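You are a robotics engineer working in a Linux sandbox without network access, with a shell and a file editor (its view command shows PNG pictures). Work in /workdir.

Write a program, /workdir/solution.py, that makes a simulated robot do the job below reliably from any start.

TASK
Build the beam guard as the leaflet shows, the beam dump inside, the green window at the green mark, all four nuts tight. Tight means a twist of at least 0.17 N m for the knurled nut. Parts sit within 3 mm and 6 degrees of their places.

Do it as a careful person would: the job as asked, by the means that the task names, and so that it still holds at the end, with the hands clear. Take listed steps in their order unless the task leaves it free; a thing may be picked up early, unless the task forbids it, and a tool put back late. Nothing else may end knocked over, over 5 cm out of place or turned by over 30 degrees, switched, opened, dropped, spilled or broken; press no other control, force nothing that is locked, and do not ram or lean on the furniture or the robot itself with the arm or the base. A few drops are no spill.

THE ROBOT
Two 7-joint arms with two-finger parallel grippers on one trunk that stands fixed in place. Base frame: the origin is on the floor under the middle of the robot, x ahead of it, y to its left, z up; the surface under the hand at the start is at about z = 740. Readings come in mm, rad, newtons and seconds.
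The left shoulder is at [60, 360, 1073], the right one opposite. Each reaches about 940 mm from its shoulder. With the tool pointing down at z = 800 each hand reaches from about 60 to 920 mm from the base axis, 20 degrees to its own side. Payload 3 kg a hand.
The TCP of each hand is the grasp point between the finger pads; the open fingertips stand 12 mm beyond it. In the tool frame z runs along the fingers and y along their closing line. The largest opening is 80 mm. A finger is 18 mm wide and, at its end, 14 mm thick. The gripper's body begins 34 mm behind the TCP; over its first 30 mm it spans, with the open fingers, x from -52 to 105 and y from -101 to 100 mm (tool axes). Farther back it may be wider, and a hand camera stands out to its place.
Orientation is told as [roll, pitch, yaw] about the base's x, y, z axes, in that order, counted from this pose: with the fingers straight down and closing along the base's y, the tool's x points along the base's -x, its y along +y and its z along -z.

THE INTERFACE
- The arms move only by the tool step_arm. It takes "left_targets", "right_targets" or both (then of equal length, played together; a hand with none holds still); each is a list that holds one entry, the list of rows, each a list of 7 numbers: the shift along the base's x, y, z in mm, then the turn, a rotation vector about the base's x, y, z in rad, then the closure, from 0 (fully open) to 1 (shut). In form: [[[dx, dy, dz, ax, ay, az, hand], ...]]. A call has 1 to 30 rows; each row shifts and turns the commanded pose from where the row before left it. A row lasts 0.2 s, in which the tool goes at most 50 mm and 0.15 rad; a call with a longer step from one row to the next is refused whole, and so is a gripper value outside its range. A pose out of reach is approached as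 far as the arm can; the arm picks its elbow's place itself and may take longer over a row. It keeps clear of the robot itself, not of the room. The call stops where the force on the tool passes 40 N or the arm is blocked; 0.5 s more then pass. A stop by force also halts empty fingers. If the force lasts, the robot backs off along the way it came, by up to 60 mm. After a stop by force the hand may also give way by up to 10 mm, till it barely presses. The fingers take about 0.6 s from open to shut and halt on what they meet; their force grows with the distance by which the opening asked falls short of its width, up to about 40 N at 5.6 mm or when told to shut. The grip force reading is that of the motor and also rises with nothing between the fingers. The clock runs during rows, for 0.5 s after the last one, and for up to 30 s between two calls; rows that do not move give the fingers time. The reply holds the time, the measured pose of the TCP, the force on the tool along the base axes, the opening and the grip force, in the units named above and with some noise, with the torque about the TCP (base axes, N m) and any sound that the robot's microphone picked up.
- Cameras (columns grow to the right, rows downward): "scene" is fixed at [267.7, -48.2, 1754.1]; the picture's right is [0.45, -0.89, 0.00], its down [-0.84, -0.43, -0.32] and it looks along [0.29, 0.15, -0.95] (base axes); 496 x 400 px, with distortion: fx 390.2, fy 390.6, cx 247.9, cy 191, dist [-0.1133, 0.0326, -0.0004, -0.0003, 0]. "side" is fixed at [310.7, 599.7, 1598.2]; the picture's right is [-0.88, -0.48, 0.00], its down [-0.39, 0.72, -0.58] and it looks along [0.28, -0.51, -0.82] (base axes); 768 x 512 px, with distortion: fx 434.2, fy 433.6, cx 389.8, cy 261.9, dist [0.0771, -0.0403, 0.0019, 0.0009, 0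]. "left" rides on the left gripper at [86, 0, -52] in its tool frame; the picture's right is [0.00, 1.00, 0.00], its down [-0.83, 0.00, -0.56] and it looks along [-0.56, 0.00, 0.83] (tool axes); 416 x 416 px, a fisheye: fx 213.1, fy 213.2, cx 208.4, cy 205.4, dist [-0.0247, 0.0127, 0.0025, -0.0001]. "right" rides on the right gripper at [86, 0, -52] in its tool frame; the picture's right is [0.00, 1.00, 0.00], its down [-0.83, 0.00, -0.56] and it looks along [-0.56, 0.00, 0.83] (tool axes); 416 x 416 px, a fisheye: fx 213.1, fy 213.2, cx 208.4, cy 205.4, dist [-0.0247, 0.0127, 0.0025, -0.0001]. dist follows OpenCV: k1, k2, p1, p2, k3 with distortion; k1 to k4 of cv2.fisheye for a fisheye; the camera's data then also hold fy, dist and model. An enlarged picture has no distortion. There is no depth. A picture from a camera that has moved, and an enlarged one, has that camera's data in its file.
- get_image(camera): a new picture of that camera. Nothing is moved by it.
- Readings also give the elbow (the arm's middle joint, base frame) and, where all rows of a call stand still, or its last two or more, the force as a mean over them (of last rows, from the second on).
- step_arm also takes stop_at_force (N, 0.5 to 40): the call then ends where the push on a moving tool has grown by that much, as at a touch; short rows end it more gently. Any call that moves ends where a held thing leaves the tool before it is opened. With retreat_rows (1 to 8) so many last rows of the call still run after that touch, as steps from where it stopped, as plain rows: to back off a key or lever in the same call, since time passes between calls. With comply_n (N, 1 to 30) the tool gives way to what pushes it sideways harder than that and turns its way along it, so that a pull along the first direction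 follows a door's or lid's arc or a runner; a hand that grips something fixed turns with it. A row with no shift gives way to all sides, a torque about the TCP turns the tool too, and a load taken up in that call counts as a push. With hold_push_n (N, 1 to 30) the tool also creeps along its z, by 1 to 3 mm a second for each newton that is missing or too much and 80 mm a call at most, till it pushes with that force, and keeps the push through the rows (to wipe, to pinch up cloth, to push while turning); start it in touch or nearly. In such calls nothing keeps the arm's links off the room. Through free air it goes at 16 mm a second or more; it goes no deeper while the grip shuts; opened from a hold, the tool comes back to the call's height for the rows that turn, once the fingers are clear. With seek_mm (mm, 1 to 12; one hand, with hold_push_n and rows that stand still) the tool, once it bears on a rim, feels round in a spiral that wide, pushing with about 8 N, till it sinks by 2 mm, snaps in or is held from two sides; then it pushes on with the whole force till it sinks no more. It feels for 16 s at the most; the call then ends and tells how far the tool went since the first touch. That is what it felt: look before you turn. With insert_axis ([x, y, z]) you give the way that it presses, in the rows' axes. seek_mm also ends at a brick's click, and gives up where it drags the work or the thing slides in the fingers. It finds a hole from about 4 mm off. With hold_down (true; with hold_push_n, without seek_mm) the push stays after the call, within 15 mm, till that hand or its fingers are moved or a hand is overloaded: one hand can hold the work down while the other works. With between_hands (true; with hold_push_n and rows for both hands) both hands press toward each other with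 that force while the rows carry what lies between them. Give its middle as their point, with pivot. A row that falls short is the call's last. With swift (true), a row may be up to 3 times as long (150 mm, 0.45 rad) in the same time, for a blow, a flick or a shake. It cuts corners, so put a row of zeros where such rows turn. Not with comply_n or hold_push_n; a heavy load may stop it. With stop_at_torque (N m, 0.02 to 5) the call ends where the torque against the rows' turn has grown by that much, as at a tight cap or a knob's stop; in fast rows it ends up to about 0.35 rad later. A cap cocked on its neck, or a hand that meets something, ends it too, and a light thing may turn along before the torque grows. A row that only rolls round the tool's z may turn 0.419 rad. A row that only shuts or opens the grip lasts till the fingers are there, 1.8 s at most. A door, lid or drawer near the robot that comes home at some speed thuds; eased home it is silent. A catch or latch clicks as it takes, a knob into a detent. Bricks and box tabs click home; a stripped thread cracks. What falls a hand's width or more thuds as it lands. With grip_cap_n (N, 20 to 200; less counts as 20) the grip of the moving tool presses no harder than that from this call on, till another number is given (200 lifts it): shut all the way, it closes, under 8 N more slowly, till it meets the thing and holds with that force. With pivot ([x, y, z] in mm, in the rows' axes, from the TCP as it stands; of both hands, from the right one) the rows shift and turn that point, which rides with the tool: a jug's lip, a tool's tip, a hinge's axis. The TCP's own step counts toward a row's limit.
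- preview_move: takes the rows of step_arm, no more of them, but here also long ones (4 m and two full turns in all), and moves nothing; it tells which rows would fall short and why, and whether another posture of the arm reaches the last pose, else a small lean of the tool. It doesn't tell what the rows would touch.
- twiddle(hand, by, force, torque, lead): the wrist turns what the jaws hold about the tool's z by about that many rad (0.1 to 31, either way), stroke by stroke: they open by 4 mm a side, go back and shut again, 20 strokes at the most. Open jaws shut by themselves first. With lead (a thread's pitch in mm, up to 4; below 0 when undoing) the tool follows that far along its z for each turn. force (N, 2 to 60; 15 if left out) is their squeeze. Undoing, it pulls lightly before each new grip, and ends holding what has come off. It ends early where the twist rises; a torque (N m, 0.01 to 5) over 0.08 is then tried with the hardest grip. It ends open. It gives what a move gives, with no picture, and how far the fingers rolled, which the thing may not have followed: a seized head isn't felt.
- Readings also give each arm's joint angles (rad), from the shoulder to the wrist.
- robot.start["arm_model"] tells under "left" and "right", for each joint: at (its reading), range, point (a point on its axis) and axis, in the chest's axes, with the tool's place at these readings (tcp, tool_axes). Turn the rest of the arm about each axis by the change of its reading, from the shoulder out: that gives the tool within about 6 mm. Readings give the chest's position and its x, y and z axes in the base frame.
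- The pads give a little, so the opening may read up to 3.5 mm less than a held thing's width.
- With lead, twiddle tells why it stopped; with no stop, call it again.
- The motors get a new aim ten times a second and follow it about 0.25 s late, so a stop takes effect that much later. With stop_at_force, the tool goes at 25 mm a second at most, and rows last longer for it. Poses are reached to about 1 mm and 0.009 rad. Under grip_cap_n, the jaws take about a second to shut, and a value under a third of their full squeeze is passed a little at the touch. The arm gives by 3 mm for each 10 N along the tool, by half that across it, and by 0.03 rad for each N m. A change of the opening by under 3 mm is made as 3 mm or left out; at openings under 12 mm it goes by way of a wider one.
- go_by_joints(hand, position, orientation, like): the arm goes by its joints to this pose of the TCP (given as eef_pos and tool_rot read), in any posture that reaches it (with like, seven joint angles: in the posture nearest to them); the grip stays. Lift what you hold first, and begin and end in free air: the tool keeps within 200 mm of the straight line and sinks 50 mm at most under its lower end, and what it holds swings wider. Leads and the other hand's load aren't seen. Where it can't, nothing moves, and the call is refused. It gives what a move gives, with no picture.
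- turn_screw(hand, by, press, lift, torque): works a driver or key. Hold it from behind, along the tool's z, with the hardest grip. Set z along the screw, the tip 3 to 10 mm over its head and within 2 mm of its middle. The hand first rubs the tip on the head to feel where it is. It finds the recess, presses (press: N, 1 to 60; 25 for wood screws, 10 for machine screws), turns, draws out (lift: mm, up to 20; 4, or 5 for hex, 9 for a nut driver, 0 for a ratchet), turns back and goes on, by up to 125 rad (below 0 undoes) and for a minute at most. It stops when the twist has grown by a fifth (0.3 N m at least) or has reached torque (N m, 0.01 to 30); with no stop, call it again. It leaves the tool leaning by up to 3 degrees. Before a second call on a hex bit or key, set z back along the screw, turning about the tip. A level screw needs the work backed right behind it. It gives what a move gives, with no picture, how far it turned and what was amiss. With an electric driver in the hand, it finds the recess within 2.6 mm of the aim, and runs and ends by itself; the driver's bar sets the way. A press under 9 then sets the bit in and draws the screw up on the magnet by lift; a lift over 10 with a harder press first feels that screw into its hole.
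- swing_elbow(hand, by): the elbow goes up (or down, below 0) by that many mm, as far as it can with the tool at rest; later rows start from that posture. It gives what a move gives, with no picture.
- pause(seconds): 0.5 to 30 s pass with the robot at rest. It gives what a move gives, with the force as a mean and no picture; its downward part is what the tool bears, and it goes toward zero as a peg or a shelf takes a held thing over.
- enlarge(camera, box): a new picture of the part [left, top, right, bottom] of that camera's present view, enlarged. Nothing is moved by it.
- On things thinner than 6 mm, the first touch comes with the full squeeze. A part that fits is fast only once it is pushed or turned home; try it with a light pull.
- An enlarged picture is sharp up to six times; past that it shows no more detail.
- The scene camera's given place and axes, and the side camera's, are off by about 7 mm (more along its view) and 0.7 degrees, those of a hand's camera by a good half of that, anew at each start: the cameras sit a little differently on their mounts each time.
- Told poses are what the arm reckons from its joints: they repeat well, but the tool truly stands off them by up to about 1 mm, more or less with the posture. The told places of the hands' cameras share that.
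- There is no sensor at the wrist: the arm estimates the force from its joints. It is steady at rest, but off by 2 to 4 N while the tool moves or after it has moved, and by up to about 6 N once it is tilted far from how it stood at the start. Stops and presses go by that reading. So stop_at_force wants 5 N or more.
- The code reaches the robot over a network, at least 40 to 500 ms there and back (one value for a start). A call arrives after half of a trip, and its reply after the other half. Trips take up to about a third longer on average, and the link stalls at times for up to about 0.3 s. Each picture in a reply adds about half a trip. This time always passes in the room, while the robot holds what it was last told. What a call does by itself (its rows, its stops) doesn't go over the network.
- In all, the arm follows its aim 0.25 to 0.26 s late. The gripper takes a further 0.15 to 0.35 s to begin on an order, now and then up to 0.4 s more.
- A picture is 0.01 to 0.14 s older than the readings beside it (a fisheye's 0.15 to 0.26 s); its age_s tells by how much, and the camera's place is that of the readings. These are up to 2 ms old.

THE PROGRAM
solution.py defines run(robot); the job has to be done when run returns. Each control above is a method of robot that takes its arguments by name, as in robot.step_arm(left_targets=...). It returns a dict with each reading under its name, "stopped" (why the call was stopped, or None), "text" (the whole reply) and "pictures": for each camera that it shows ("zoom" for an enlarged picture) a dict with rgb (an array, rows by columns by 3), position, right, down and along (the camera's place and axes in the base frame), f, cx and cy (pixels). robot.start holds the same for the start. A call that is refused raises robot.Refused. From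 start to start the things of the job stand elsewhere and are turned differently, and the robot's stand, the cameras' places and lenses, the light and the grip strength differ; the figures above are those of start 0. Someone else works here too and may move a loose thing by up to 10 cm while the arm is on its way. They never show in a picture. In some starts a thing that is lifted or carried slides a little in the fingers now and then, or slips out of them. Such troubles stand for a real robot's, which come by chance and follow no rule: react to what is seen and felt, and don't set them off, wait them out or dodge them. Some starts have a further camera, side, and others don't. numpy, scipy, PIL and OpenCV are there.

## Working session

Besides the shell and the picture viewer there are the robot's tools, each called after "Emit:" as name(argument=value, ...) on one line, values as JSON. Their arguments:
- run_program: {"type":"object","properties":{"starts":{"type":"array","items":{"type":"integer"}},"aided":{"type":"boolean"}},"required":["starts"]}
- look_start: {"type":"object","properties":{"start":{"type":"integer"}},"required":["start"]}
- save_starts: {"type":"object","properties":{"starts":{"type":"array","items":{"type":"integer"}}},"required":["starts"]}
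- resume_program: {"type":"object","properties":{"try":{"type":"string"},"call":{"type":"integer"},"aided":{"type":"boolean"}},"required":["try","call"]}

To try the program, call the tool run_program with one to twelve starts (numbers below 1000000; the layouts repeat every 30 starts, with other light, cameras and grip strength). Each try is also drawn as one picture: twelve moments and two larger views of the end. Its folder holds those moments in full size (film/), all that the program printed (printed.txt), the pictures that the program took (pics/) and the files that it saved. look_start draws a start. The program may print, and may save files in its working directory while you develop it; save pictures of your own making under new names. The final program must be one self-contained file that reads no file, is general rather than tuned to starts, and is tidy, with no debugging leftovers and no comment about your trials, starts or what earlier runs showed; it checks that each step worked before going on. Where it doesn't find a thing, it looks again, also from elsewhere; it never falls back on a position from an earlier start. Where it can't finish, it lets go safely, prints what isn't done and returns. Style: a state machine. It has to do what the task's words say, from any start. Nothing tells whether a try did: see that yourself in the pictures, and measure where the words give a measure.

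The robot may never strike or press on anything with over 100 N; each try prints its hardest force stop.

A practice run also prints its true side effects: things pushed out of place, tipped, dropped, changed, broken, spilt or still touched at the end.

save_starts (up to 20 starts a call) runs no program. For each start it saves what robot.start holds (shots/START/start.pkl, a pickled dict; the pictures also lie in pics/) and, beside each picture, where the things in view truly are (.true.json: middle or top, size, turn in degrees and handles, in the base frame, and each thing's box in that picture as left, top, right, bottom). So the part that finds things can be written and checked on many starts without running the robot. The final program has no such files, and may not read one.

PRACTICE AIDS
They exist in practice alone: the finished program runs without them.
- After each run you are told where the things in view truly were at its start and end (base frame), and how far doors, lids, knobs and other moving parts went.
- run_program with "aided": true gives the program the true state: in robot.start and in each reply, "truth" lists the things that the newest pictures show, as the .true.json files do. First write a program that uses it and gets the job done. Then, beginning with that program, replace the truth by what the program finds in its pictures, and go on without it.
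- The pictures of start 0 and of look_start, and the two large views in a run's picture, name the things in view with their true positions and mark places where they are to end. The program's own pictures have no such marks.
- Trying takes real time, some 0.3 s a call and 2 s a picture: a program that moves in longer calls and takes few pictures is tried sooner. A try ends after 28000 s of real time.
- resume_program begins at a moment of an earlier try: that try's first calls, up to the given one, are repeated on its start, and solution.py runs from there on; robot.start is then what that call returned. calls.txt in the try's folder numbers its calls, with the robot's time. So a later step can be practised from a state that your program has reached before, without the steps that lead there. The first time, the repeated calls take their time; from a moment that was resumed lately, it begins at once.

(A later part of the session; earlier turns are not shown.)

```bash
cd /workdir; cat src/c_kit.py src/d_arm.py
```

```text
# ---------------------------------------------------------------- the kit

PLATE_TOP = TABLE + 14
RODS = [(62, 62), (-62, 62), (-62, -62), (62, -62)]
ROD_TOP = 125.0
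SLOT = [(3.1, 15), (3.1, 11.8), (7.05, 11.8), (7.05, 9.95), (3.4, 5.9), (-3.4, 5.9), (-7.05, 9.95), (-7.05, 11.8),
        (-3.1, 11.8), (-3.1, 15), (-12, 15), (-14.1, 14.1), (-15, 12)]
QUARTERS = [frame(yaw=k * QUARTER) for k in range(4)]
PROFILE = np.vstack([polygon([apply(turn, [x, y, 0])[:2] for turn in QUARTERS for x, y in SLOT], 0, ANY, 2),
                     circle(0, 0, 0, 3.4, DARK, 12)])
MARK = polygon(rectangle(0, -76, 40, 6), 0, GREEN)


def rod_shape(eye):
    return np.vstack([flanks(0, 0, 30, ROD_TOP - 18, 3, eye, ANY, 8), flanks(0, 0, ROD_TOP - 15, ROD_TOP - 2, 3, eye, ANY, 2),
                      circle(0, 0, ROD_TOP, 2, ANY, 10)])


def base_shape(eye):
    return np.vstack([block((88, 88, 7), 0, eye, DARK, 6), MARK,
                      *(moved(frame(x, y), rod_shape(eye - (x, y, 0))) for x, y in RODS)])


def dump_shape(eye):
    edges = [drum(20, -36, 0, eye, RED)]
    if eye[2] > 0:
        edges.append(circle(0, 0, 0, 13, DARK, 24))
    return np.vstack(edges)


def post_shape(eye):
    edges = [moved(frame(z=0 if eye[2] > 0 else -110), PROFILE) if abs(eye[2] + 55) > 55 + 0.2 * norm(eye[:2]) else np.empty((0, 9))]
    for turn in QUARTERS:
        ahead, aside, _ = eye @ turn[:3, :3]
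        if ahead > 15 + 0.2 * abs(eye[2]):
            face = [line([15, y, -108], [15, y, -2], ANY, 8) for y in (-3.1, 3.1)]
            face += [line([15, 4 * s, z], [15, 12 * s, z], ANY, 1.5) for s in (-1, 1) for z in (0, -110)
                     if (eye[2] - z) * (z + 55) < 11 * norm(eye[:2])]
            edges.append(moved(turn, np.vstack(face)))
        if (ahead > 15) != (aside > 15):
            rounding = flanks(12, 12, -108, -2, 3, np.array([ahead, aside]), ANY, 6)
            edges.append(moved(turn, rounding[rounding[:, :2].sum(1) > 24]))
    return np.vstack(edges)


def roof_shape(eye):
    return np.vstack([block((79, 79, 2.5), -26, eye, YELLOW, 6), drum(25, -26, 0, eye, BLUE),
                      *(circle(x, y, -26, 4, ANY, 8) for x, y in RODS)])


def nut_shape(eye):
    knurl, collar = upright(0, 0, -10, 0, 12, 12, 12), drum(7, -14, -10, eye, DARK, 30)
    edges = [drum(12.15, -10, 0, eye, DARK, 60), collar[~knurl.hides(collar[:, :3], eye) & (collar[:, 2] < -11)]]
    if abs(eye[2] + 7) > 7:
        edges.append(circle(0, 0, 0 if eye[2] > 0 else -14, 3.25, ANY, 12))
    return np.vstack(edges)


def leaflet_shape(eye):
    face = [(-96.5, -210, 0), (0, -210, 265), (0, 210, 265), (-96.5, 210, 0)]
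    return np.vstack([line(face[i - 1], face[i], ANY, 10) for i in range(4)])


@dataclass(eq=False)
class Kind:
    name: str
    shape: Callable          # its edge model, given the eye's place
    outline: np.ndarray      # a flat edge model to scan for
    cell: float              # the grid of that scan
    solids: list
    top: float               # the height of its origin while it waits to be used
    period: float            # the turn after which it is the same again; 0 if it is round
    width: float = 0.0       # between the fingers
    play: float = 0.0        # left between it and each open finger
    depth: float = 0.0       # of the TCP under its top
    sure: float = 0.42       # the support from which it counts as seen
    paint: np.ndarray = None  # a tone that it must show
    patch: np.ndarray = None  # points that have its colour
    two_ended: bool = False  # is the same upside down

    @property
    def opening(self):
        return self.width + 2 * self.play

    @property
    def middle(self):
        return self.solids[0].pose[:3, 3]

    def overturned(self):
        return frame(*2 * self.middle, pitch=np.pi)

    def turns(self):
        """The ways in which the part is the same again."""
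        turns = [frame(yaw=yaw) for yaw in np.arange(0, 6.28, self.period or np.pi / 12)]
        return np.array(turns + [self.overturned() @ turn for turn in turns if self.two_ended])

    def grip(self, lean):
        """The pose of the hand on the part. A leaning hand holds a pane toward its corner."""
        aside = 41 * np.sin(lean) if self.width < 10 else 0
        return frame(aside, 0, -self.depth - 6, pitch=lean) @ frame(z=6)

    def like(self, pose, other):
        """The same part, with its pose told so that it is turned about as the other pose is."""
        poses = pose @ self.turns()
        pose = poses[np.argmin(angle_between(poses, other))]
        return pose if self.period else pose @ frame(yaw=yaw_of(inv(pose) @ other))


def pane_kind(name, tone):
    outline = np.vstack([line([-53, y, 0], [53, y, 0], ANY) for y in (-2.5, 2.5)])
    return Kind(name, lambda eye: block((53, 2.3, 52), 0, eye, tone, 4, creases=True), outline, 1.5,
                [upright(0, 0, -104, 0, 53, 2.5)], TABLE + 110, np.pi, 5, 6.5, 6, 0.3, tone,
                line([-50, 0, -1], [50, 0, -1], ANY)[:, :3], two_ended=True)


BASE = Kind("base", base_shape, np.vstack([polygon(rectangle(0, 0, 88, 88), 0, DARK, 6), MARK]), 3.5,
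            [upright(0, 0, -14, 0, 88, 88), *(upright(x, y, 0, ROD_TOP, 3, 3, 3) for x, y in RODS)], PLATE_TOP, 2 * np.pi)
DUMP = Kind("beam dump", dump_shape, np.vstack([circle(0, 0, 0, 20, RED), circle(0, 0, 0, 13, DARK, 18)]), 2,
            [upright(0, 0, -36, 0, 20, 20, 20)], TABLE + 36, 0, 40, 9, 12, 0.4, RED, circle(0, 0, 0, 16, ANY)[:, :3])
POST = Kind("post", post_shape, PROFILE, 1.25, [upright(0, 0, -110, 0, 15, 15, 3)], TABLE + 110, QUARTER, 30, 10, 8,
            two_ended=True)
PANEL, WINDOW = pane_kind("blue panel", BLUE), pane_kind("green window", GREEN)
ROOF = Kind("roof", roof_shape, polygon(rectangle(0, 0, 79, 79), -26, YELLOW, 6), 3,
            [upright(0, 0, -31, -26, 79, 79), upright(0, 0, -26, 0, 25, 25, 25)], TABLE + 31, QUARTER, 50, 10, 10, 0.42,
            YELLOW)
NUT = Kind("nut", nut_shape, circle(0, 0, -3, 12.5, DARK), 2, [upright(0, 0, -14, 0, 12.5, 12.5, 12.5)], TABLE + 14, 0, 24, 7.5, -0.5, 0.3,
           None, circle(0, 0, -5, 7, ANY)[:, :3])
LEAFLET = Kind("leaflet", leaflet_shape,
               np.vstack([line([-96.5, 210, 0], [-96.5, -210, 0], BLUE, 8),
                          *(line([-96.5, y - 25, 0], [-96.5, y + 25, 0], BLUE, 4) for y in (-240, 240))]), 5,
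               [Solid(frame(-48.2, 0, 132.5, pitch=0.349) @ frame(75), (75, 210, 141))], TABLE, 2 * np.pi)


@dataclass(eq=False)
class Seat:
    """A part's place on the base, and how far above it the part begins to engage."""
    kind: Kind
    pose: np.ndarray
    entry: float


STEPS = [[Seat(DUMP, frame(z=30), 6)],
         [Seat(POST, frame(x, y, 105), 130) for x, y in RODS],
         [Seat(PANEL, turn @ frame(0, -62, 104), 105) for turn in QUARTERS[1:]],
         [Seat(WINDOW, frame(0, -62, 104), 105)],
         [Seat(ROOF, frame(z=136), 20)],
         [Seat(NUT, frame(x, y, 124), 15) for x, y in RODS]]
SEATS = [seat for step in STEPS for seat in step]


@dataclass(eq=False)
class Thing:
    kind: Kind
    pose: np.ndarray
    shifted: bool = False    # has been moved to a free spot

    def solids(self):
        return [solid.moved(self.pose) for solid in self.kind.solids]

    def skin(self):
        return np.vstack([solid.skin() for solid in self.solids()])

    def corners(self):
        return np.vstack([apply(solid.pose, corners(solid.half)) for solid in self.solids()])


# ---------------------------------------------------------------- the arms

class Setback(Exception):
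    """A step did not work out."""


HAND = [upright(0, 0, 34, 100, 31, 101, 10), upright(41, 0, 34, 85, 11, 22), upright(-70, 0, 34, 80, 35, 18),
        upright(0, 0, 100, 135, 45, 90, 45), upright(0, 0, 135, 260, 52, 52, 52)]
HAND_SKIN = np.vstack([solid.skin() for solid in HAND])


def fingers(gap):
    return [finger for s in (-1, 1) for finger in (upright(0, s * (gap / 2 + 7), -12, 8, 9, 7),
                                                   upright(0, s * (gap / 2 + 15), 8, 34, 10, 11))]


@cache
def hand_skin(gap):
    return np.vstack([HAND_SKIN, *(finger.skin(5) for finger in fingers(gap))])


class Arm:
    def __init__(self, robot, side):
        model = robot.start["arm_model"][side]
        self.robot, self.side, self.lens = robot, side, robot.start["pictures"][side]
        self.shoulder = np.add(robot.start["chest position"], model["point"][0])
        self.roll_middle = np.mean(model["range"][6]) * np.sign(model["axis"][6][2])
        self.roll_limit = np.ptp(model["range"][6]) / 2 - 0.3
        self.outward = np.sign(self.shoulder[1])
        self.mount, self.calibrated, self.closure = MOUNT, False, 0.0
        self.load = None     # the held thing, with its pose in the hand
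        self.read(robot.start)
        self.aim = self.pose

    def read(self, reply):
        self.pose = frame(*reply[self.side + "_eef_pos"], *reply[self.side + "_tool_rot"][::-1])
        self.gap = reply[self.side + "_finger_gap"]

    def middle_yaw(self, pose):
        """The yaw of the hand at this place with the last joint in the middle of its range."""
        x, y, _ = apply(pose, [0, 0, 207]) - self.shoulder
        return np.arctan2(y, x) + self.roll_middle

    def roll(self, pose):
        return wrap(yaw_of(pose) - self.middle_yaw(pose))

    def span_slack(self, pose):
        """By how much the wrist lies within the arm's reach, as far as the elbow and the wrist's bend allow."""
        wrist = (apply(pose, [0, 0, 207]) - self.shoulder) @ pose[:3, :3]
        span = np.hypot(norm(wrist[:2]) - 88, wrist[2])
        forearm = np.arccos(np.clip((span ** 2 + 393 ** 2 - 327 ** 2) / (2 * 393 * span), -1, 1)) + 0.21
        bend = np.arctan2(norm(wrist[:2]) - 88, -wrist[2]) - forearm
        return min(706 - span, span - 235, 400 * (bend + 0.3))

    def slack(self, pose):
        return min(self.span_slack(pose), 200 * (self.roll_limit - abs(self.roll(pose))))

    def within_reach(self, pose):
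        for _ in range(40):
            if self.span_slack(pose) < 0:
                out = pose[:2, 3] - self.shoulder[:2]
                pose = frame(*unit(out) * 5 * np.sign(550 - norm(out))) @ pose
        return pose

    def path(self, start, goal, step, turn):
        """Poses along the straight way, which turns the way round that the last joint allows."""
        yaws = [self.middle_yaw(pose) + self.roll(pose) for pose in (start, goal)]
        leans = [untwist(frame(yaw=-yaw) @ pose)[3:] for yaw, pose in zip(yaws, (start, goal))]
        shift, angle = goal[:3, 3] - start[:3, 3], np.hypot(yaws[1] - yaws[0], norm(leans[1] - leans[0]))
        n = int(max(1, np.ceil(norm(shift) / step), np.ceil(angle / turn)))
        return [frame(*(start[:3, 3] + t * shift), (1 - t) * yaws[0] + t * yaws[1])
                @ twist(np.r_[0, 0, 0, (1 - t) * leans[0] + t * leans[1]]) for t in np.linspace(0, 1, n + 1)]

    def move(self, goal, step=40.0, turn=0.14, rest=0, **stops):
        """Goes straight to the goal. Tells whether one of the given stops ended the move."""
        poses = self.path(self.aim, goal, step, turn)
        rows = [[*(b - a)[:3, 3].tolist(), *untwist(b @ inv(a))[3:].tolist(), self.closure] for a, b in zip(poses, poses[1:])]
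        rows += [[0] * 6 + [self.closure]] * rest
        for first in range(0, len(rows), 30):
            reply = self.robot.step_arm(**{self.side + "_targets": [rows[first:first + 30]]}, **stops)
            self.read(reply)
            short = any("out of reach" in key for key in reply)
            if reply["stopped"] or short:
                break
        else:
            error = untwist(inv(goal) @ self.pose)
            self.aim = goal @ twist(0.2 * error) if norm(error[:3]) < 3 else self.pose
            return False
        self.aim = self.pose
        if short or "asked" not in reply["stopped"]:
            raise Setback(f"the {self.side} arm was held up ({reply['stopped'] or 'out of reach'})")
        if "stop_at_force" in stops:
            way = unit((goal - poses[0])[:3, 3])
            self.aim = frame(*way * (way @ (self.pose - goal)[:3, 3])) @ goal
        return True

    def lower(self, goal, force, step=3.0):
        """Goes down gently, and tells how far above the goal it met something. A touch counts when it repeats."""
        touch = np.inf
        while self.move(goal, step, stop_at_force=force):
            above = self.pose[2, 3] - goal[2, 3]
            if above > touch - 1.5 or above < 1.5:
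                return above
            touch = above
            self.move(raised(goal, above + 3))
        return 0.0

    def settle(self, goal):
        for _ in range(3):
            self.move(goal, step=12, rest=2)
            if apart(self.pose, goal) < 0.4:
                break
            self.aim = self.aim @ twist(0.6 * untwist(inv(self.aim) @ self.pose))

    def raise_elbow(self):
        self.read(self.robot.swing_elbow(hand=self.side, by=300))
        self.aim = self.pose

    def open_to(self, gap):
        self.closure = float(np.clip(1 - gap / 80, 0, 1))
        self.move(self.aim, rest=1)

    def holds(self, kind):
        return -3.5 < self.gap - kind.width < 2

    def solids(self, load=True):
        """What hides things from the hand's camera."""
        own = [HAND[0], *fingers(self.gap), *(self.load.solids() if load and self.load else [])]
        return [solid.moved(self.pose) for solid in own]

    def skin(self):
        return np.vstack([hand_skin(round(self.gap)), *([self.load.skin()] if self.load else [])])

    def window(self, low, high):
        """An enlarged picture between two directions of view, given as tangents."""
        rays = np.stack(np.meshgrid(*np.linspace(low, high, 5).T), -1)
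        radius = np.maximum(norm(rays, axis=-1, keepdims=True), 1e-9)
        angle = np.arctan(radius)
        at = rays / radius * angle * np.polyval([*self.lens["dist"][::-1], 1], angle ** 2) * self.lens["f"]
        at += (self.lens["cx"], self.lens["cy"])
        box = np.clip([at[:, 0, 0].max(), at[0, :, 1].max(), at[:, -1, 0].min(), at[-1, :, 1].min()], 0, len(self.lens["rgb"]))
        picture = self.robot.enlarge(camera=self.side, box=[round(edge) for edge in box])["pictures"]["zoom"]
        hand = self.pose.copy()
        axes = np.column_stack([picture[name] for name in ("right", "down", "along")])
        hand[:3, :3] = Rotation.from_matrix(axes @ MOUNT[:3, :3].T).as_matrix()
        log = np.log(picture["rgb"].astype(np.float32) + 12)
        view = View(log, picture["f"], (picture["cx"], picture["cy"]), hand, self.mount)
        view.screen = self.solids()
        return view

    def look(self, points, margin):
        """An enlarged picture that shows the points and so many mm round them."""
        seen = apply(inv(self.pose @ self.mount), points)
        depth = np.maximum(seen[:, 2:], 20)
        low, high = ((seen[:, :2] - margin) / depth).min(0), ((seen[:, :2] + margin) / depth).max(0)
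        return self.window(np.clip(low, -1.3, 0.7), np.clip(high, -0.9, (1.3, 0.95)))

    def overview(self):
        return stitch([self.window((x, y), (x + 1, y + 1)) for x in (-0.95, -0.05) for y in (-1.2, -0.6)], self.mount)
```

```bash
cd /workdir; cat src/e_bench.py src/f_plan.py
```

```text
# ---------------------------------------------------------------- what is where

AREA = (220, -600, 960, 520)
MAP_CELL = 4.0


def spread_of(kind, shift, height, lean, turn):
    return shift, shift, height, lean, lean, turn if kind.period else 0


def bench_colour(view):
    points = level_grid((330, -450, 750, 450), TABLE, 10)
    colours = view.sample(points)[view.shows(points)]
    return np.median(colours[colours @ LIGHT >= np.median(colours @ LIGHT)], 0)


def distinct(found, distance):
    """The poses with the best support among those that lie close together."""
    kept = []
    for pose, support in sorted(found, key=lambda pair: -pair[1]):
        if all(apart(pose, other) > distance for other, _ in kept):
            kept.append((pose, support))
    return kept


def has_colour(view, kind, pose, bench):
    if kind.patch is None:
        return True
    colour = np.median(view.sample(apply(pose, kind.patch[None]))[0], 0) - bench
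    if kind is NUT:
        return colour @ DARK > 0.5 and 0 < colour @ BLUE < 0.3 and abs(colour @ GREEN) < 0.15
    return colour @ kind.paint > max(0.2, *(colour @ tone - 0.01 for tone in (RED, GREEN, BLUE)))


def measure(views, kind, guess, reaches, solids):
    """Fits a loose part, which may lie tipped. Of poses that fit about as well, one that is level or shows its top wins."""
    def merit(found):
        pose, support = found
        return support + 0.06 * (tilt_of(pose) < 1e-4) + 0.04 * np.mean([apply(inv(pose), view.eye)[2] > 0 for view in views])

    def free(start):
        return fit(views, kind.shape, start, spread_of(kind, 10, 10, 0.2, 0.1), reaches, solids)

    found = [free(guess)]
    if tilt_of(guess) < 0.3:
        level, sight = frame(*guess[:3, 3], yaw_of(guess)), unit(views[0].eye - guess[:3, 3])
        found += [fit(views, kind.shape, frame(*sight * up / sight[2]) @ level, spread_of(kind, 10, 5, 0, 0.1), reaches, solids)
                  for up in ((0, 8) if kind is NUT else (0,))]
    if not kind.period:
        if max(support for _, support in found) < 0.75:
            found += [free(frame(*apply(guess, kind.middle), yaw, tilt) @ frame(*-kind.middle))
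                      for tilt in (0.8, QUARTER) for yaw in np.arange(8) * np.pi / 4]
        found.append(free(max(found, key=merit)[0] @ (frame(z=-10, pitch=np.pi) if kind is NUT else kind.overturned())))
    pose, support = max(found, key=merit)
    if not kind.period and tilt_of(pose) > 1e-4:
        pose = frame(*pose[:3, 3], np.arctan2(pose[1, 2], pose[0, 2]), tilt_of(pose))
    return pose, support


def likeness(view, kind, solids):
    """For each pixel, from 0 to 1, how much it looks like this kind of part; NaN where a known thing stands."""
    colour = cv2.GaussianBlur(view.log, (0, 0), 1) - bench_colour(view).astype(np.float32)
    if kind is POST:
        slope = cv2.Sobel(colour @ LIGHT, -1, 1, 0) + 1j * cv2.Sobel(colour @ LIGHT, -1, 0, 1)
        stripes = np.abs(ndimage.gaussian_filter(slope ** 2 / (np.abs(slope) ** 2 + 0.04), 2.5))
        like = np.clip(3 * stripes, 0, 1) * np.clip((0.45 - np.max([colour @ tone for tone in (RED, GREEN, BLUE, YELLOW)], 0)) / 0.1, 0, 1)
    elif kind is NUT:
        like = np.clip((colour @ DARK - 0.5) / 0.4, 0, 1) * (colour @ BLUE < 0.4)
    else:
        like = np.clip((colour @ kind.paint - 0.15) / 0.15, 0, 1) * (colour @ kind.paint >= np.max([colour @ tone for tone in (RED, GREEN, BLUE, YELLOW)], 0))
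    hidden = np.zeros(like.shape, np.uint8)
    for solid in solids:
        points = apply(solid.pose, corners(np.add(solid.half, 1)))
        if solid.half[2] > 0.2 * solid.half[0] and apply(inv(view.pose), points)[:, 2].min() > 20:
            cv2.fillConvexPoly(hidden, cv2.convexHull(view.project(points).astype(np.int32)), 1)
    return np.where(hidden, np.nan, like).astype(np.float32)


def hunt(views, kind, area, solids):
    """Finds parts that lie anyhow: carves out the space that looks like the part in all views, lays the part into it in
    many ways, and fits the best of those to the edges. Gives poses with their supports, the best first."""
    grid = np.stack([level_grid(area, z, MAP_CELL) for z in np.arange(TABLE + 2, TABLE + 160, MAP_CELL)], 2)
    seen = []
    for view in views:
        at = view.project(grid.reshape(len(grid), -1, 3)).astype(np.float32) - 0.5
        seen.append(cv2.remap(likeness(view, kind, solids), at, None, cv2.INTER_NEAREST, borderValue=np.nan).reshape(grid.shape[:3]))
    count = np.sum(~np.isnan(seen), 0)
    hull = np.pad(np.nan_to_num(np.fmin.reduce(seen) + np.nansum(seen, 0) / np.maximum(count, 1)) / 2 * count / (count + 0.3), 50)

    skin = kind.solids[0].skin(max(kind.solids[0].half) / 2.1) - kind.middle
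    body = skin - 2 * np.sign(skin) * (np.abs(skin) > 2)
    size = np.clip(np.median(kind.solids[0].half), 8, 25) / MAP_CELL
    blobs = ndimage.gaussian_filter(hull, 0.6 * size) - 0.6 * ndimage.gaussian_filter(hull, 1.5 * size)
    sites = np.argwhere((blobs == ndimage.maximum_filter(blobs, 15)) & (blobs > 0.05))
    turned = np.array([twist([0, 0, 0, *turn]) for turn in Rotation.random(2000 if kind.period else 300, random_state=0).as_rotvec()])
    strides = np.array(hull.strides) // hull.itemsize
    inner, outer = (np.round(points @ turned[:, :3, :3].swapaxes(1, 2) / MAP_CELL).astype(int) @ strides for points in (body, skin + 7 * unit(skin)))
    found = []
    for site in sorted(sites, key=lambda site: -blobs[tuple(site)])[:6]:
        reach = int(norm(skin, axis=1).max() / MAP_CELL / 2) + 3
        cells = site + np.argwhere(np.ones((2 * reach + 1,) * 3)) - reach
        cells = cells[hull[tuple(cells.T)] > 0.4]
        if len(cells) == 0:
            continue
        cells = cells[np.random.default_rng(0).permutation(len(cells))[:600]]
        scores = np.array([hull.take(cell + inner).mean(1) - 0.3 * hull.take(cell + outer).mean(1) for cell in cells @ strides])
        best, starts = scores.max(0), []
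        for _ in range(16):
            i = np.argmax(best)
            starts.append(frame(*grid[0, 0, 0] + (cells[np.argmax(scores[:, i])] - 50) * MAP_CELL) @ turned[i] @ frame(*-kind.middle))
            best[angle_between(turned[:, None], turned[i] @ kind.turns()).min(1) < (0.25 if kind.period else 0.6)] = -1
        found.append(max((fit(views, kind.shape, start, spread_of(kind, 15, 15, 0.3, 0.3), (8, 6, 4, 3, 2, 1.5), solids) for start in starts),
                         key=lambda pair: pair[1]))
    return distinct([measure(views, kind, kind.like(pose, np.eye(4)), (3, 2, 1.5), solids) for pose, support in found if support > 0.25], 20)


class Bench:
    def __init__(self):
        self.base = None
        self.fitted = {}     # for each filled seat, its part's pose on the base
        self.loose = []
        self.leaflets = []
        self.room = None     # for each cell of the map, the distance to the nearest cell that is not bare bench

    def guard(self, base=None, fitted=None):
        base, fitted = self.base if base is None else base, self.fitted if fitted is None else fitted
        return [Thing(BASE, base), *(Thing(seat.kind, base @ pose) for seat, pose in fitted.items())]

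    def solids(self, without=(), guard=None):
        things = [*self.leaflets, *self.loose, *(guard or (self.guard() if self.base is not None else []))]
        wall = [upright(leaflet.pose[0, 3] + 250, 0, TABLE, 1500, 100, 1000) for leaflet in self.leaflets[:1]]
        return wall + [solid for thing in things if thing not in without for solid in thing.solids()]

    def room_at(self, points):
        cells = np.round((points[..., :2] - AREA[:2]) / MAP_CELL).astype(int)
        return self.room[tuple(np.clip(cells, 0, np.array(self.room.shape) - 1).T)]

    def find_leaflets(self, views):
        face = np.array([(96.5 * (t - 1), y, 265 * t) for t in np.linspace(0.02, 0.4, 8) for y in np.linspace(-200, 200, 30)])
        tones, found = [bench_colour(view) for view in views], []
        for view in views:
            for guess, _ in scan(view, moved(frame(z=TABLE), LEAFLET.outline), LEAFLET, (650, -900, 1050, 900), 12):
                if abs(yaw_of(guess)) < 0.6:
                    pose, support = fit(views, leaflet_shape, raised(guess, TABLE), (30, 30, 1, 0, 0, 0.1), (30, 20, 12, 8, 5))
                    points = apply(pose, face)[None]
                    colours = np.vstack([(v.sample(points) - tone)[v.shows(points)] for v, tone in zip(views, tones)])
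                    card = np.sum((colours @ BLUE > 0.08) & (colours @ LIGHT > -0.25)) / (len(colours) + 20)
                    if card > 0.5 and support > 0.25:
                        found.append((pose, support * card))
        self.leaflets = [Thing(LEAFLET, pose) for pose, _ in sorted(distinct(found, 400), key=lambda pair: abs(pair[0][1, 3]))]

    def map_room(self, views):
        grid, bare = level_grid(AREA, TABLE, MAP_CELL), False
        for view in views:
            colour = view.sample(grid, 1.0) - bench_colour(view)
            bare |= (np.abs(colour @ BLUE) < 0.1) & (np.abs(colour @ GREEN) < 0.07) & (colour @ LIGHT > -0.6) & view.shows(grid)
        self.room = cv2.distanceTransform(bare.astype(np.uint8), cv2.DIST_L2, 5) * MAP_CELL

    def fit_base(self, views, guess, reaches):
        """Fits the base, leaving out the edges that its own parts hide."""
        parts = [solid for thing in self.guard(guess)[1:] for solid in thing.solids()]
        return fit(views, base_shape, guess, (2 * reaches[0], 2 * reaches[0], 1.5, 0, 0, 0.03 * reaches[0]), reaches, parts)

    def find_base(self, views):
        roofed, found = STEPS[4][0] in self.fitted, []
        kind, z = (ROOF, PLATE_TOP + STEPS[4][0].pose[2, 3]) if roofed else (BASE, PLATE_TOP)
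        for view in views:
            for guess, _ in scan(view, moved(frame(z=z), kind.outline), kind, AREA, 2):
                found += [self.fit_base(views, raised(guess, PLATE_TOP) @ turn, (10, 6, 4)) for turn in QUARTERS]
        pose, support = max(found, key=lambda pair: pair[1], default=(None, 0))
        if support < 0.35:
            raise Setback("the base is not to be seen")
        self.base = pose

    def sightings(self, view, kind, area, count, solids):
        """The loose parts of one kind that a view may show, each with its support."""
        found, tone = [], bench_colour(view)
        for guess, _ in scan(view, moved(frame(z=kind.top), kind.outline), kind, area, count):
            guess = raised(guess, kind.top)
            middle = guess[None, :3, 3]
            if any(solid.hides(middle, view.eye)[0] for solid in solids) or np.abs(apply(inv(self.base), middle)[0, :2]).max() < 88:
                continue
            found.append(fit([view], kind.shape, guess, spread_of(kind, 10, 3, 0, 0.1), (6, 4, 2.5, 1.5), solids))
        return [(pose, support) for pose, support in found if support > kind.sure and has_colour(view, kind, pose, tone)]

    def find_parts(self, views):
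        self.loose = []
        for kind in (POST, PANEL, WINDOW, ROOF, DUMP, NUT):
            wanted, solids = sum(seat.kind is kind and seat not in self.fitted for seat in SEATS), self.solids()
            seen = [pair for view in views for pair in self.sightings(view, kind, AREA, 2 * wanted + 8, solids)] if wanted else []
            votes = [(pose, sum(support ** 2 for other, support in seen if apart(pose, other) < 18)) for pose, _ in distinct(seen, 20)]
            for guess, _ in distinct(votes, 20)[:wanted]:
                pose, support = measure(views, kind, guess, (6, 4, 2.5, 1.5), solids)
                self.loose.append(Thing(kind, pose if support > kind.sure else guess))
# ---------------------------------------------------------------- what to move next, and how

CLEARANCE = 3.5
LEANS = (0.2, -0.2, 0.45, -0.45, 0.7, -0.7, 0.9, -0.9, 1.1, -1.1)
FINISHED = {seat: seat.pose for seat in SEATS}


@dataclass
class Errand:
    """One arm takes one thing from its origin to a target, which is a seat or a free spot on the bench."""
    thing: Thing
    arm: Arm
    grip: np.ndarray
    origin: np.ndarray
    target: np.ndarray
    seat: Seat
    strain: float


def clearance(points, solids):
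    middle = points.mean(0)
    radius = norm(points - middle, axis=1).max()
    return min([solid.distance(points).min() for solid in solids if solid.distance(middle) < radius + 60] + [60])


def easiest(errands):
    return min((errand for errand in errands if errand), key=lambda errand: errand.strain, default=None)


class Planner:
    def __init__(self, bench, arms):
        self.bench, self.arms = bench, arms

    def strain(self, arm, hand, gap, rise, solids):
        """How awkward a pose of the hand is; infinite if it is out of reach or too close to something."""
        slack = min(arm.slack(hand), arm.slack(raised(hand, rise)))
        if slack < 0 or tilt_of(hand) > 1.15:
            return np.inf
        skin = apply(hand, hand_skin(gap))
        height = skin[:, 2] - TABLE
        if height.min() < 0.5:
            return np.inf
        free = min(clearance(skin, solids), height[:len(HAND_SKIN)].min() - 6)
        if free < CLEARANCE:
            return np.inf
        clutter = sum(np.mean(self.bench.room_at(skin[height < limit]) == 0) for limit in (20, 75) if height.min() < limit)
        return 40 / (min(slack, 150) + 10) + 20 / free + 4 * tilt_of(hand) + 3 * clutter

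    def errand(self, thing, targets, solids, seat=None, leans=(0,)):
        """The easiest way to bring the thing to one of the targets, if there is one."""
        kind, options = thing.kind, []
        for arm, lean in product(self.arms, leans):
            grip = kind.grip(lean)
            taking, origin = min(((self.strain(arm, thing.pose @ turn @ grip, kind.opening, 40, solids), thing.pose @ turn)
                                  for turn in kind.turns()), key=lambda pair: pair[0])
            if taking < np.inf:
                rise = seat.entry + 10 if seat else 40
                placing, target = min(((self.strain(arm, pose @ grip, kind.opening, rise, solids) + 3 * tilt_of(pose), pose)
                                       for pose in targets), key=lambda pair: pair[0])
                if placing < np.inf:
                    options.append(Errand(thing, arm, grip, origin, target, seat, taking + placing))
        return easiest(options)

    def fitting(self, thing, seat, solids):
        return self.errand(thing, [self.bench.base @ seat.pose @ turn for turn in thing.kind.turns()], solids, seat)

    def free_spots(self, thing):
        """Bare places clear of the finished guard: the roomiest ones between the arms, and the nearest ones."""
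        bench = self.bench
        spots = level_grid((330, -450, 820, 450), TABLE, 10).reshape(-1, 3)
        spots = spots[bench.room_at(spots) > max(solid.half[0] for solid in thing.kind.solids) + 22]
        solids = bench.solids([thing], bench.guard(fitted=FINISHED))
        low, high = (np.min([solid.distance(spots + (0, 0, z)) for solid in solids], 0) for z in (5, 115))
        slack = np.array([230 - np.abs(norm(spots[:, :2] - arm.shoulder[:2], axis=1) - 530) for arm in self.arms])
        room, way = np.minimum(low, 60) + np.minimum(high, 120), norm(spots[:, :2] - thing.pose[:2, 3], axis=1)
        found = []
        for score, reach, count in ((room - 0.05 * way, slack.min(0), 3), (room - way, slack.max(0), 1)):
            best = [i for i in np.argsort(-score) if low[i] > 40 and way[i] > 40 and reach[i] > 0][:200]
            found.append([pose for pose, _ in distinct([(frame(*spots[i]), score[i]) for i in best], 60)[:count]])
        return found

    def shifting(self, thing):
        """An errand that stands the thing on a free spot. A nut may be let go a little tipped, as it rights itself."""
        kind = thing.kind
        if kind in (PANEL, WINDOW) or thing.shifted:
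            return None
        tips, solids = (0, 0.4, -0.4) if tilt_of(thing.pose) > 0.3 else (0,), self.bench.solids([thing])
        for spots in filter(None, self.free_spots(thing)):
            targets = [raised(spot, kind.top - TABLE + 3 + 5 * abs(tip)) @ frame(yaw=yaw, pitch=tip)
                       for spot in spots for yaw in np.arange(12) * np.pi / 6 for tip in tips]
            if errand := self.errand(thing, targets, solids) or self.errand(thing, targets, solids, leans=LEANS):
                return errand
        return None

    def awkward_nuts(self):
        """The loose nuts that could not be taken straight from above once the guard stands."""
        bench = self.bench
        solids = bench.solids(bench.loose, bench.guard(fitted=FINISHED))
        return [thing for thing in bench.loose if thing.kind is NUT
                and (tilt_of(thing.pose) > 0.3 or min(self.strain(arm, thing.pose @ turn @ NUT.grip(0), NUT.opening + 6, 40, solids)
                                                      for arm in self.arms for turn in NUT.turns()) == np.inf)]

    def blockers(self, thing):
        """The loose things round this one, the nearest first."""
        others = [other for other in self.bench.loose if other is not thing and apart(other.pose, thing.pose) < 125]
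        return sorted((other for other in others if other.pose[2, 3] > thing.pose[2, 3] + 20), key=lambda other: apart(other.pose, thing.pose))

    def next_errand(self, seats):
        """Clears awkward nuts while that is easy, fills one of the seats, or else makes room for that."""
        bench = self.bench
        for nut in self.awkward_nuts():
            if errand := self.shifting(nut):
                return errand
        things = [thing for thing in bench.loose if thing.kind is seats[0].kind]
        if errand := easiest(self.fitting(thing, seat, bench.solids([thing])) for thing in things for seat in seats):
            return errand
        for thing in [*things, *(other for thing in things for other in self.blockers(thing))]:
            if errand := self.shifting(thing):
                return errand
        return None

    def sweep(self, arm, nut, solids):
        """The widest range of yaws through which the hand can turn a nut on its rod, as its first and last pose."""
        hand = frame(*nut[:3, 3]) @ NUT.grip(0)
        poses = [hand @ frame(yaw=arm.middle_yaw(hand) + roll) for roll in np.linspace(1, -1, 21) * (arm.roll_limit - 0.05)]
        runs = [list(run) for free, run in groupby(poses, lambda pose: self.strain(arm, pose, NUT.opening, 40, solids) < np.inf) if free]
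        return max(runs, key=len, default=[])

    def out_of_reach(self, base):
        """By how much the farthest rod of a base at this pose lies beyond the arms."""
        hands = [frame(*apply(base, [x, y, 245])) for x, y in RODS]
        return -min(max(arm.slack(hand @ frame(yaw=arm.middle_yaw(hand))) for arm in self.arms) for hand in hands)
```

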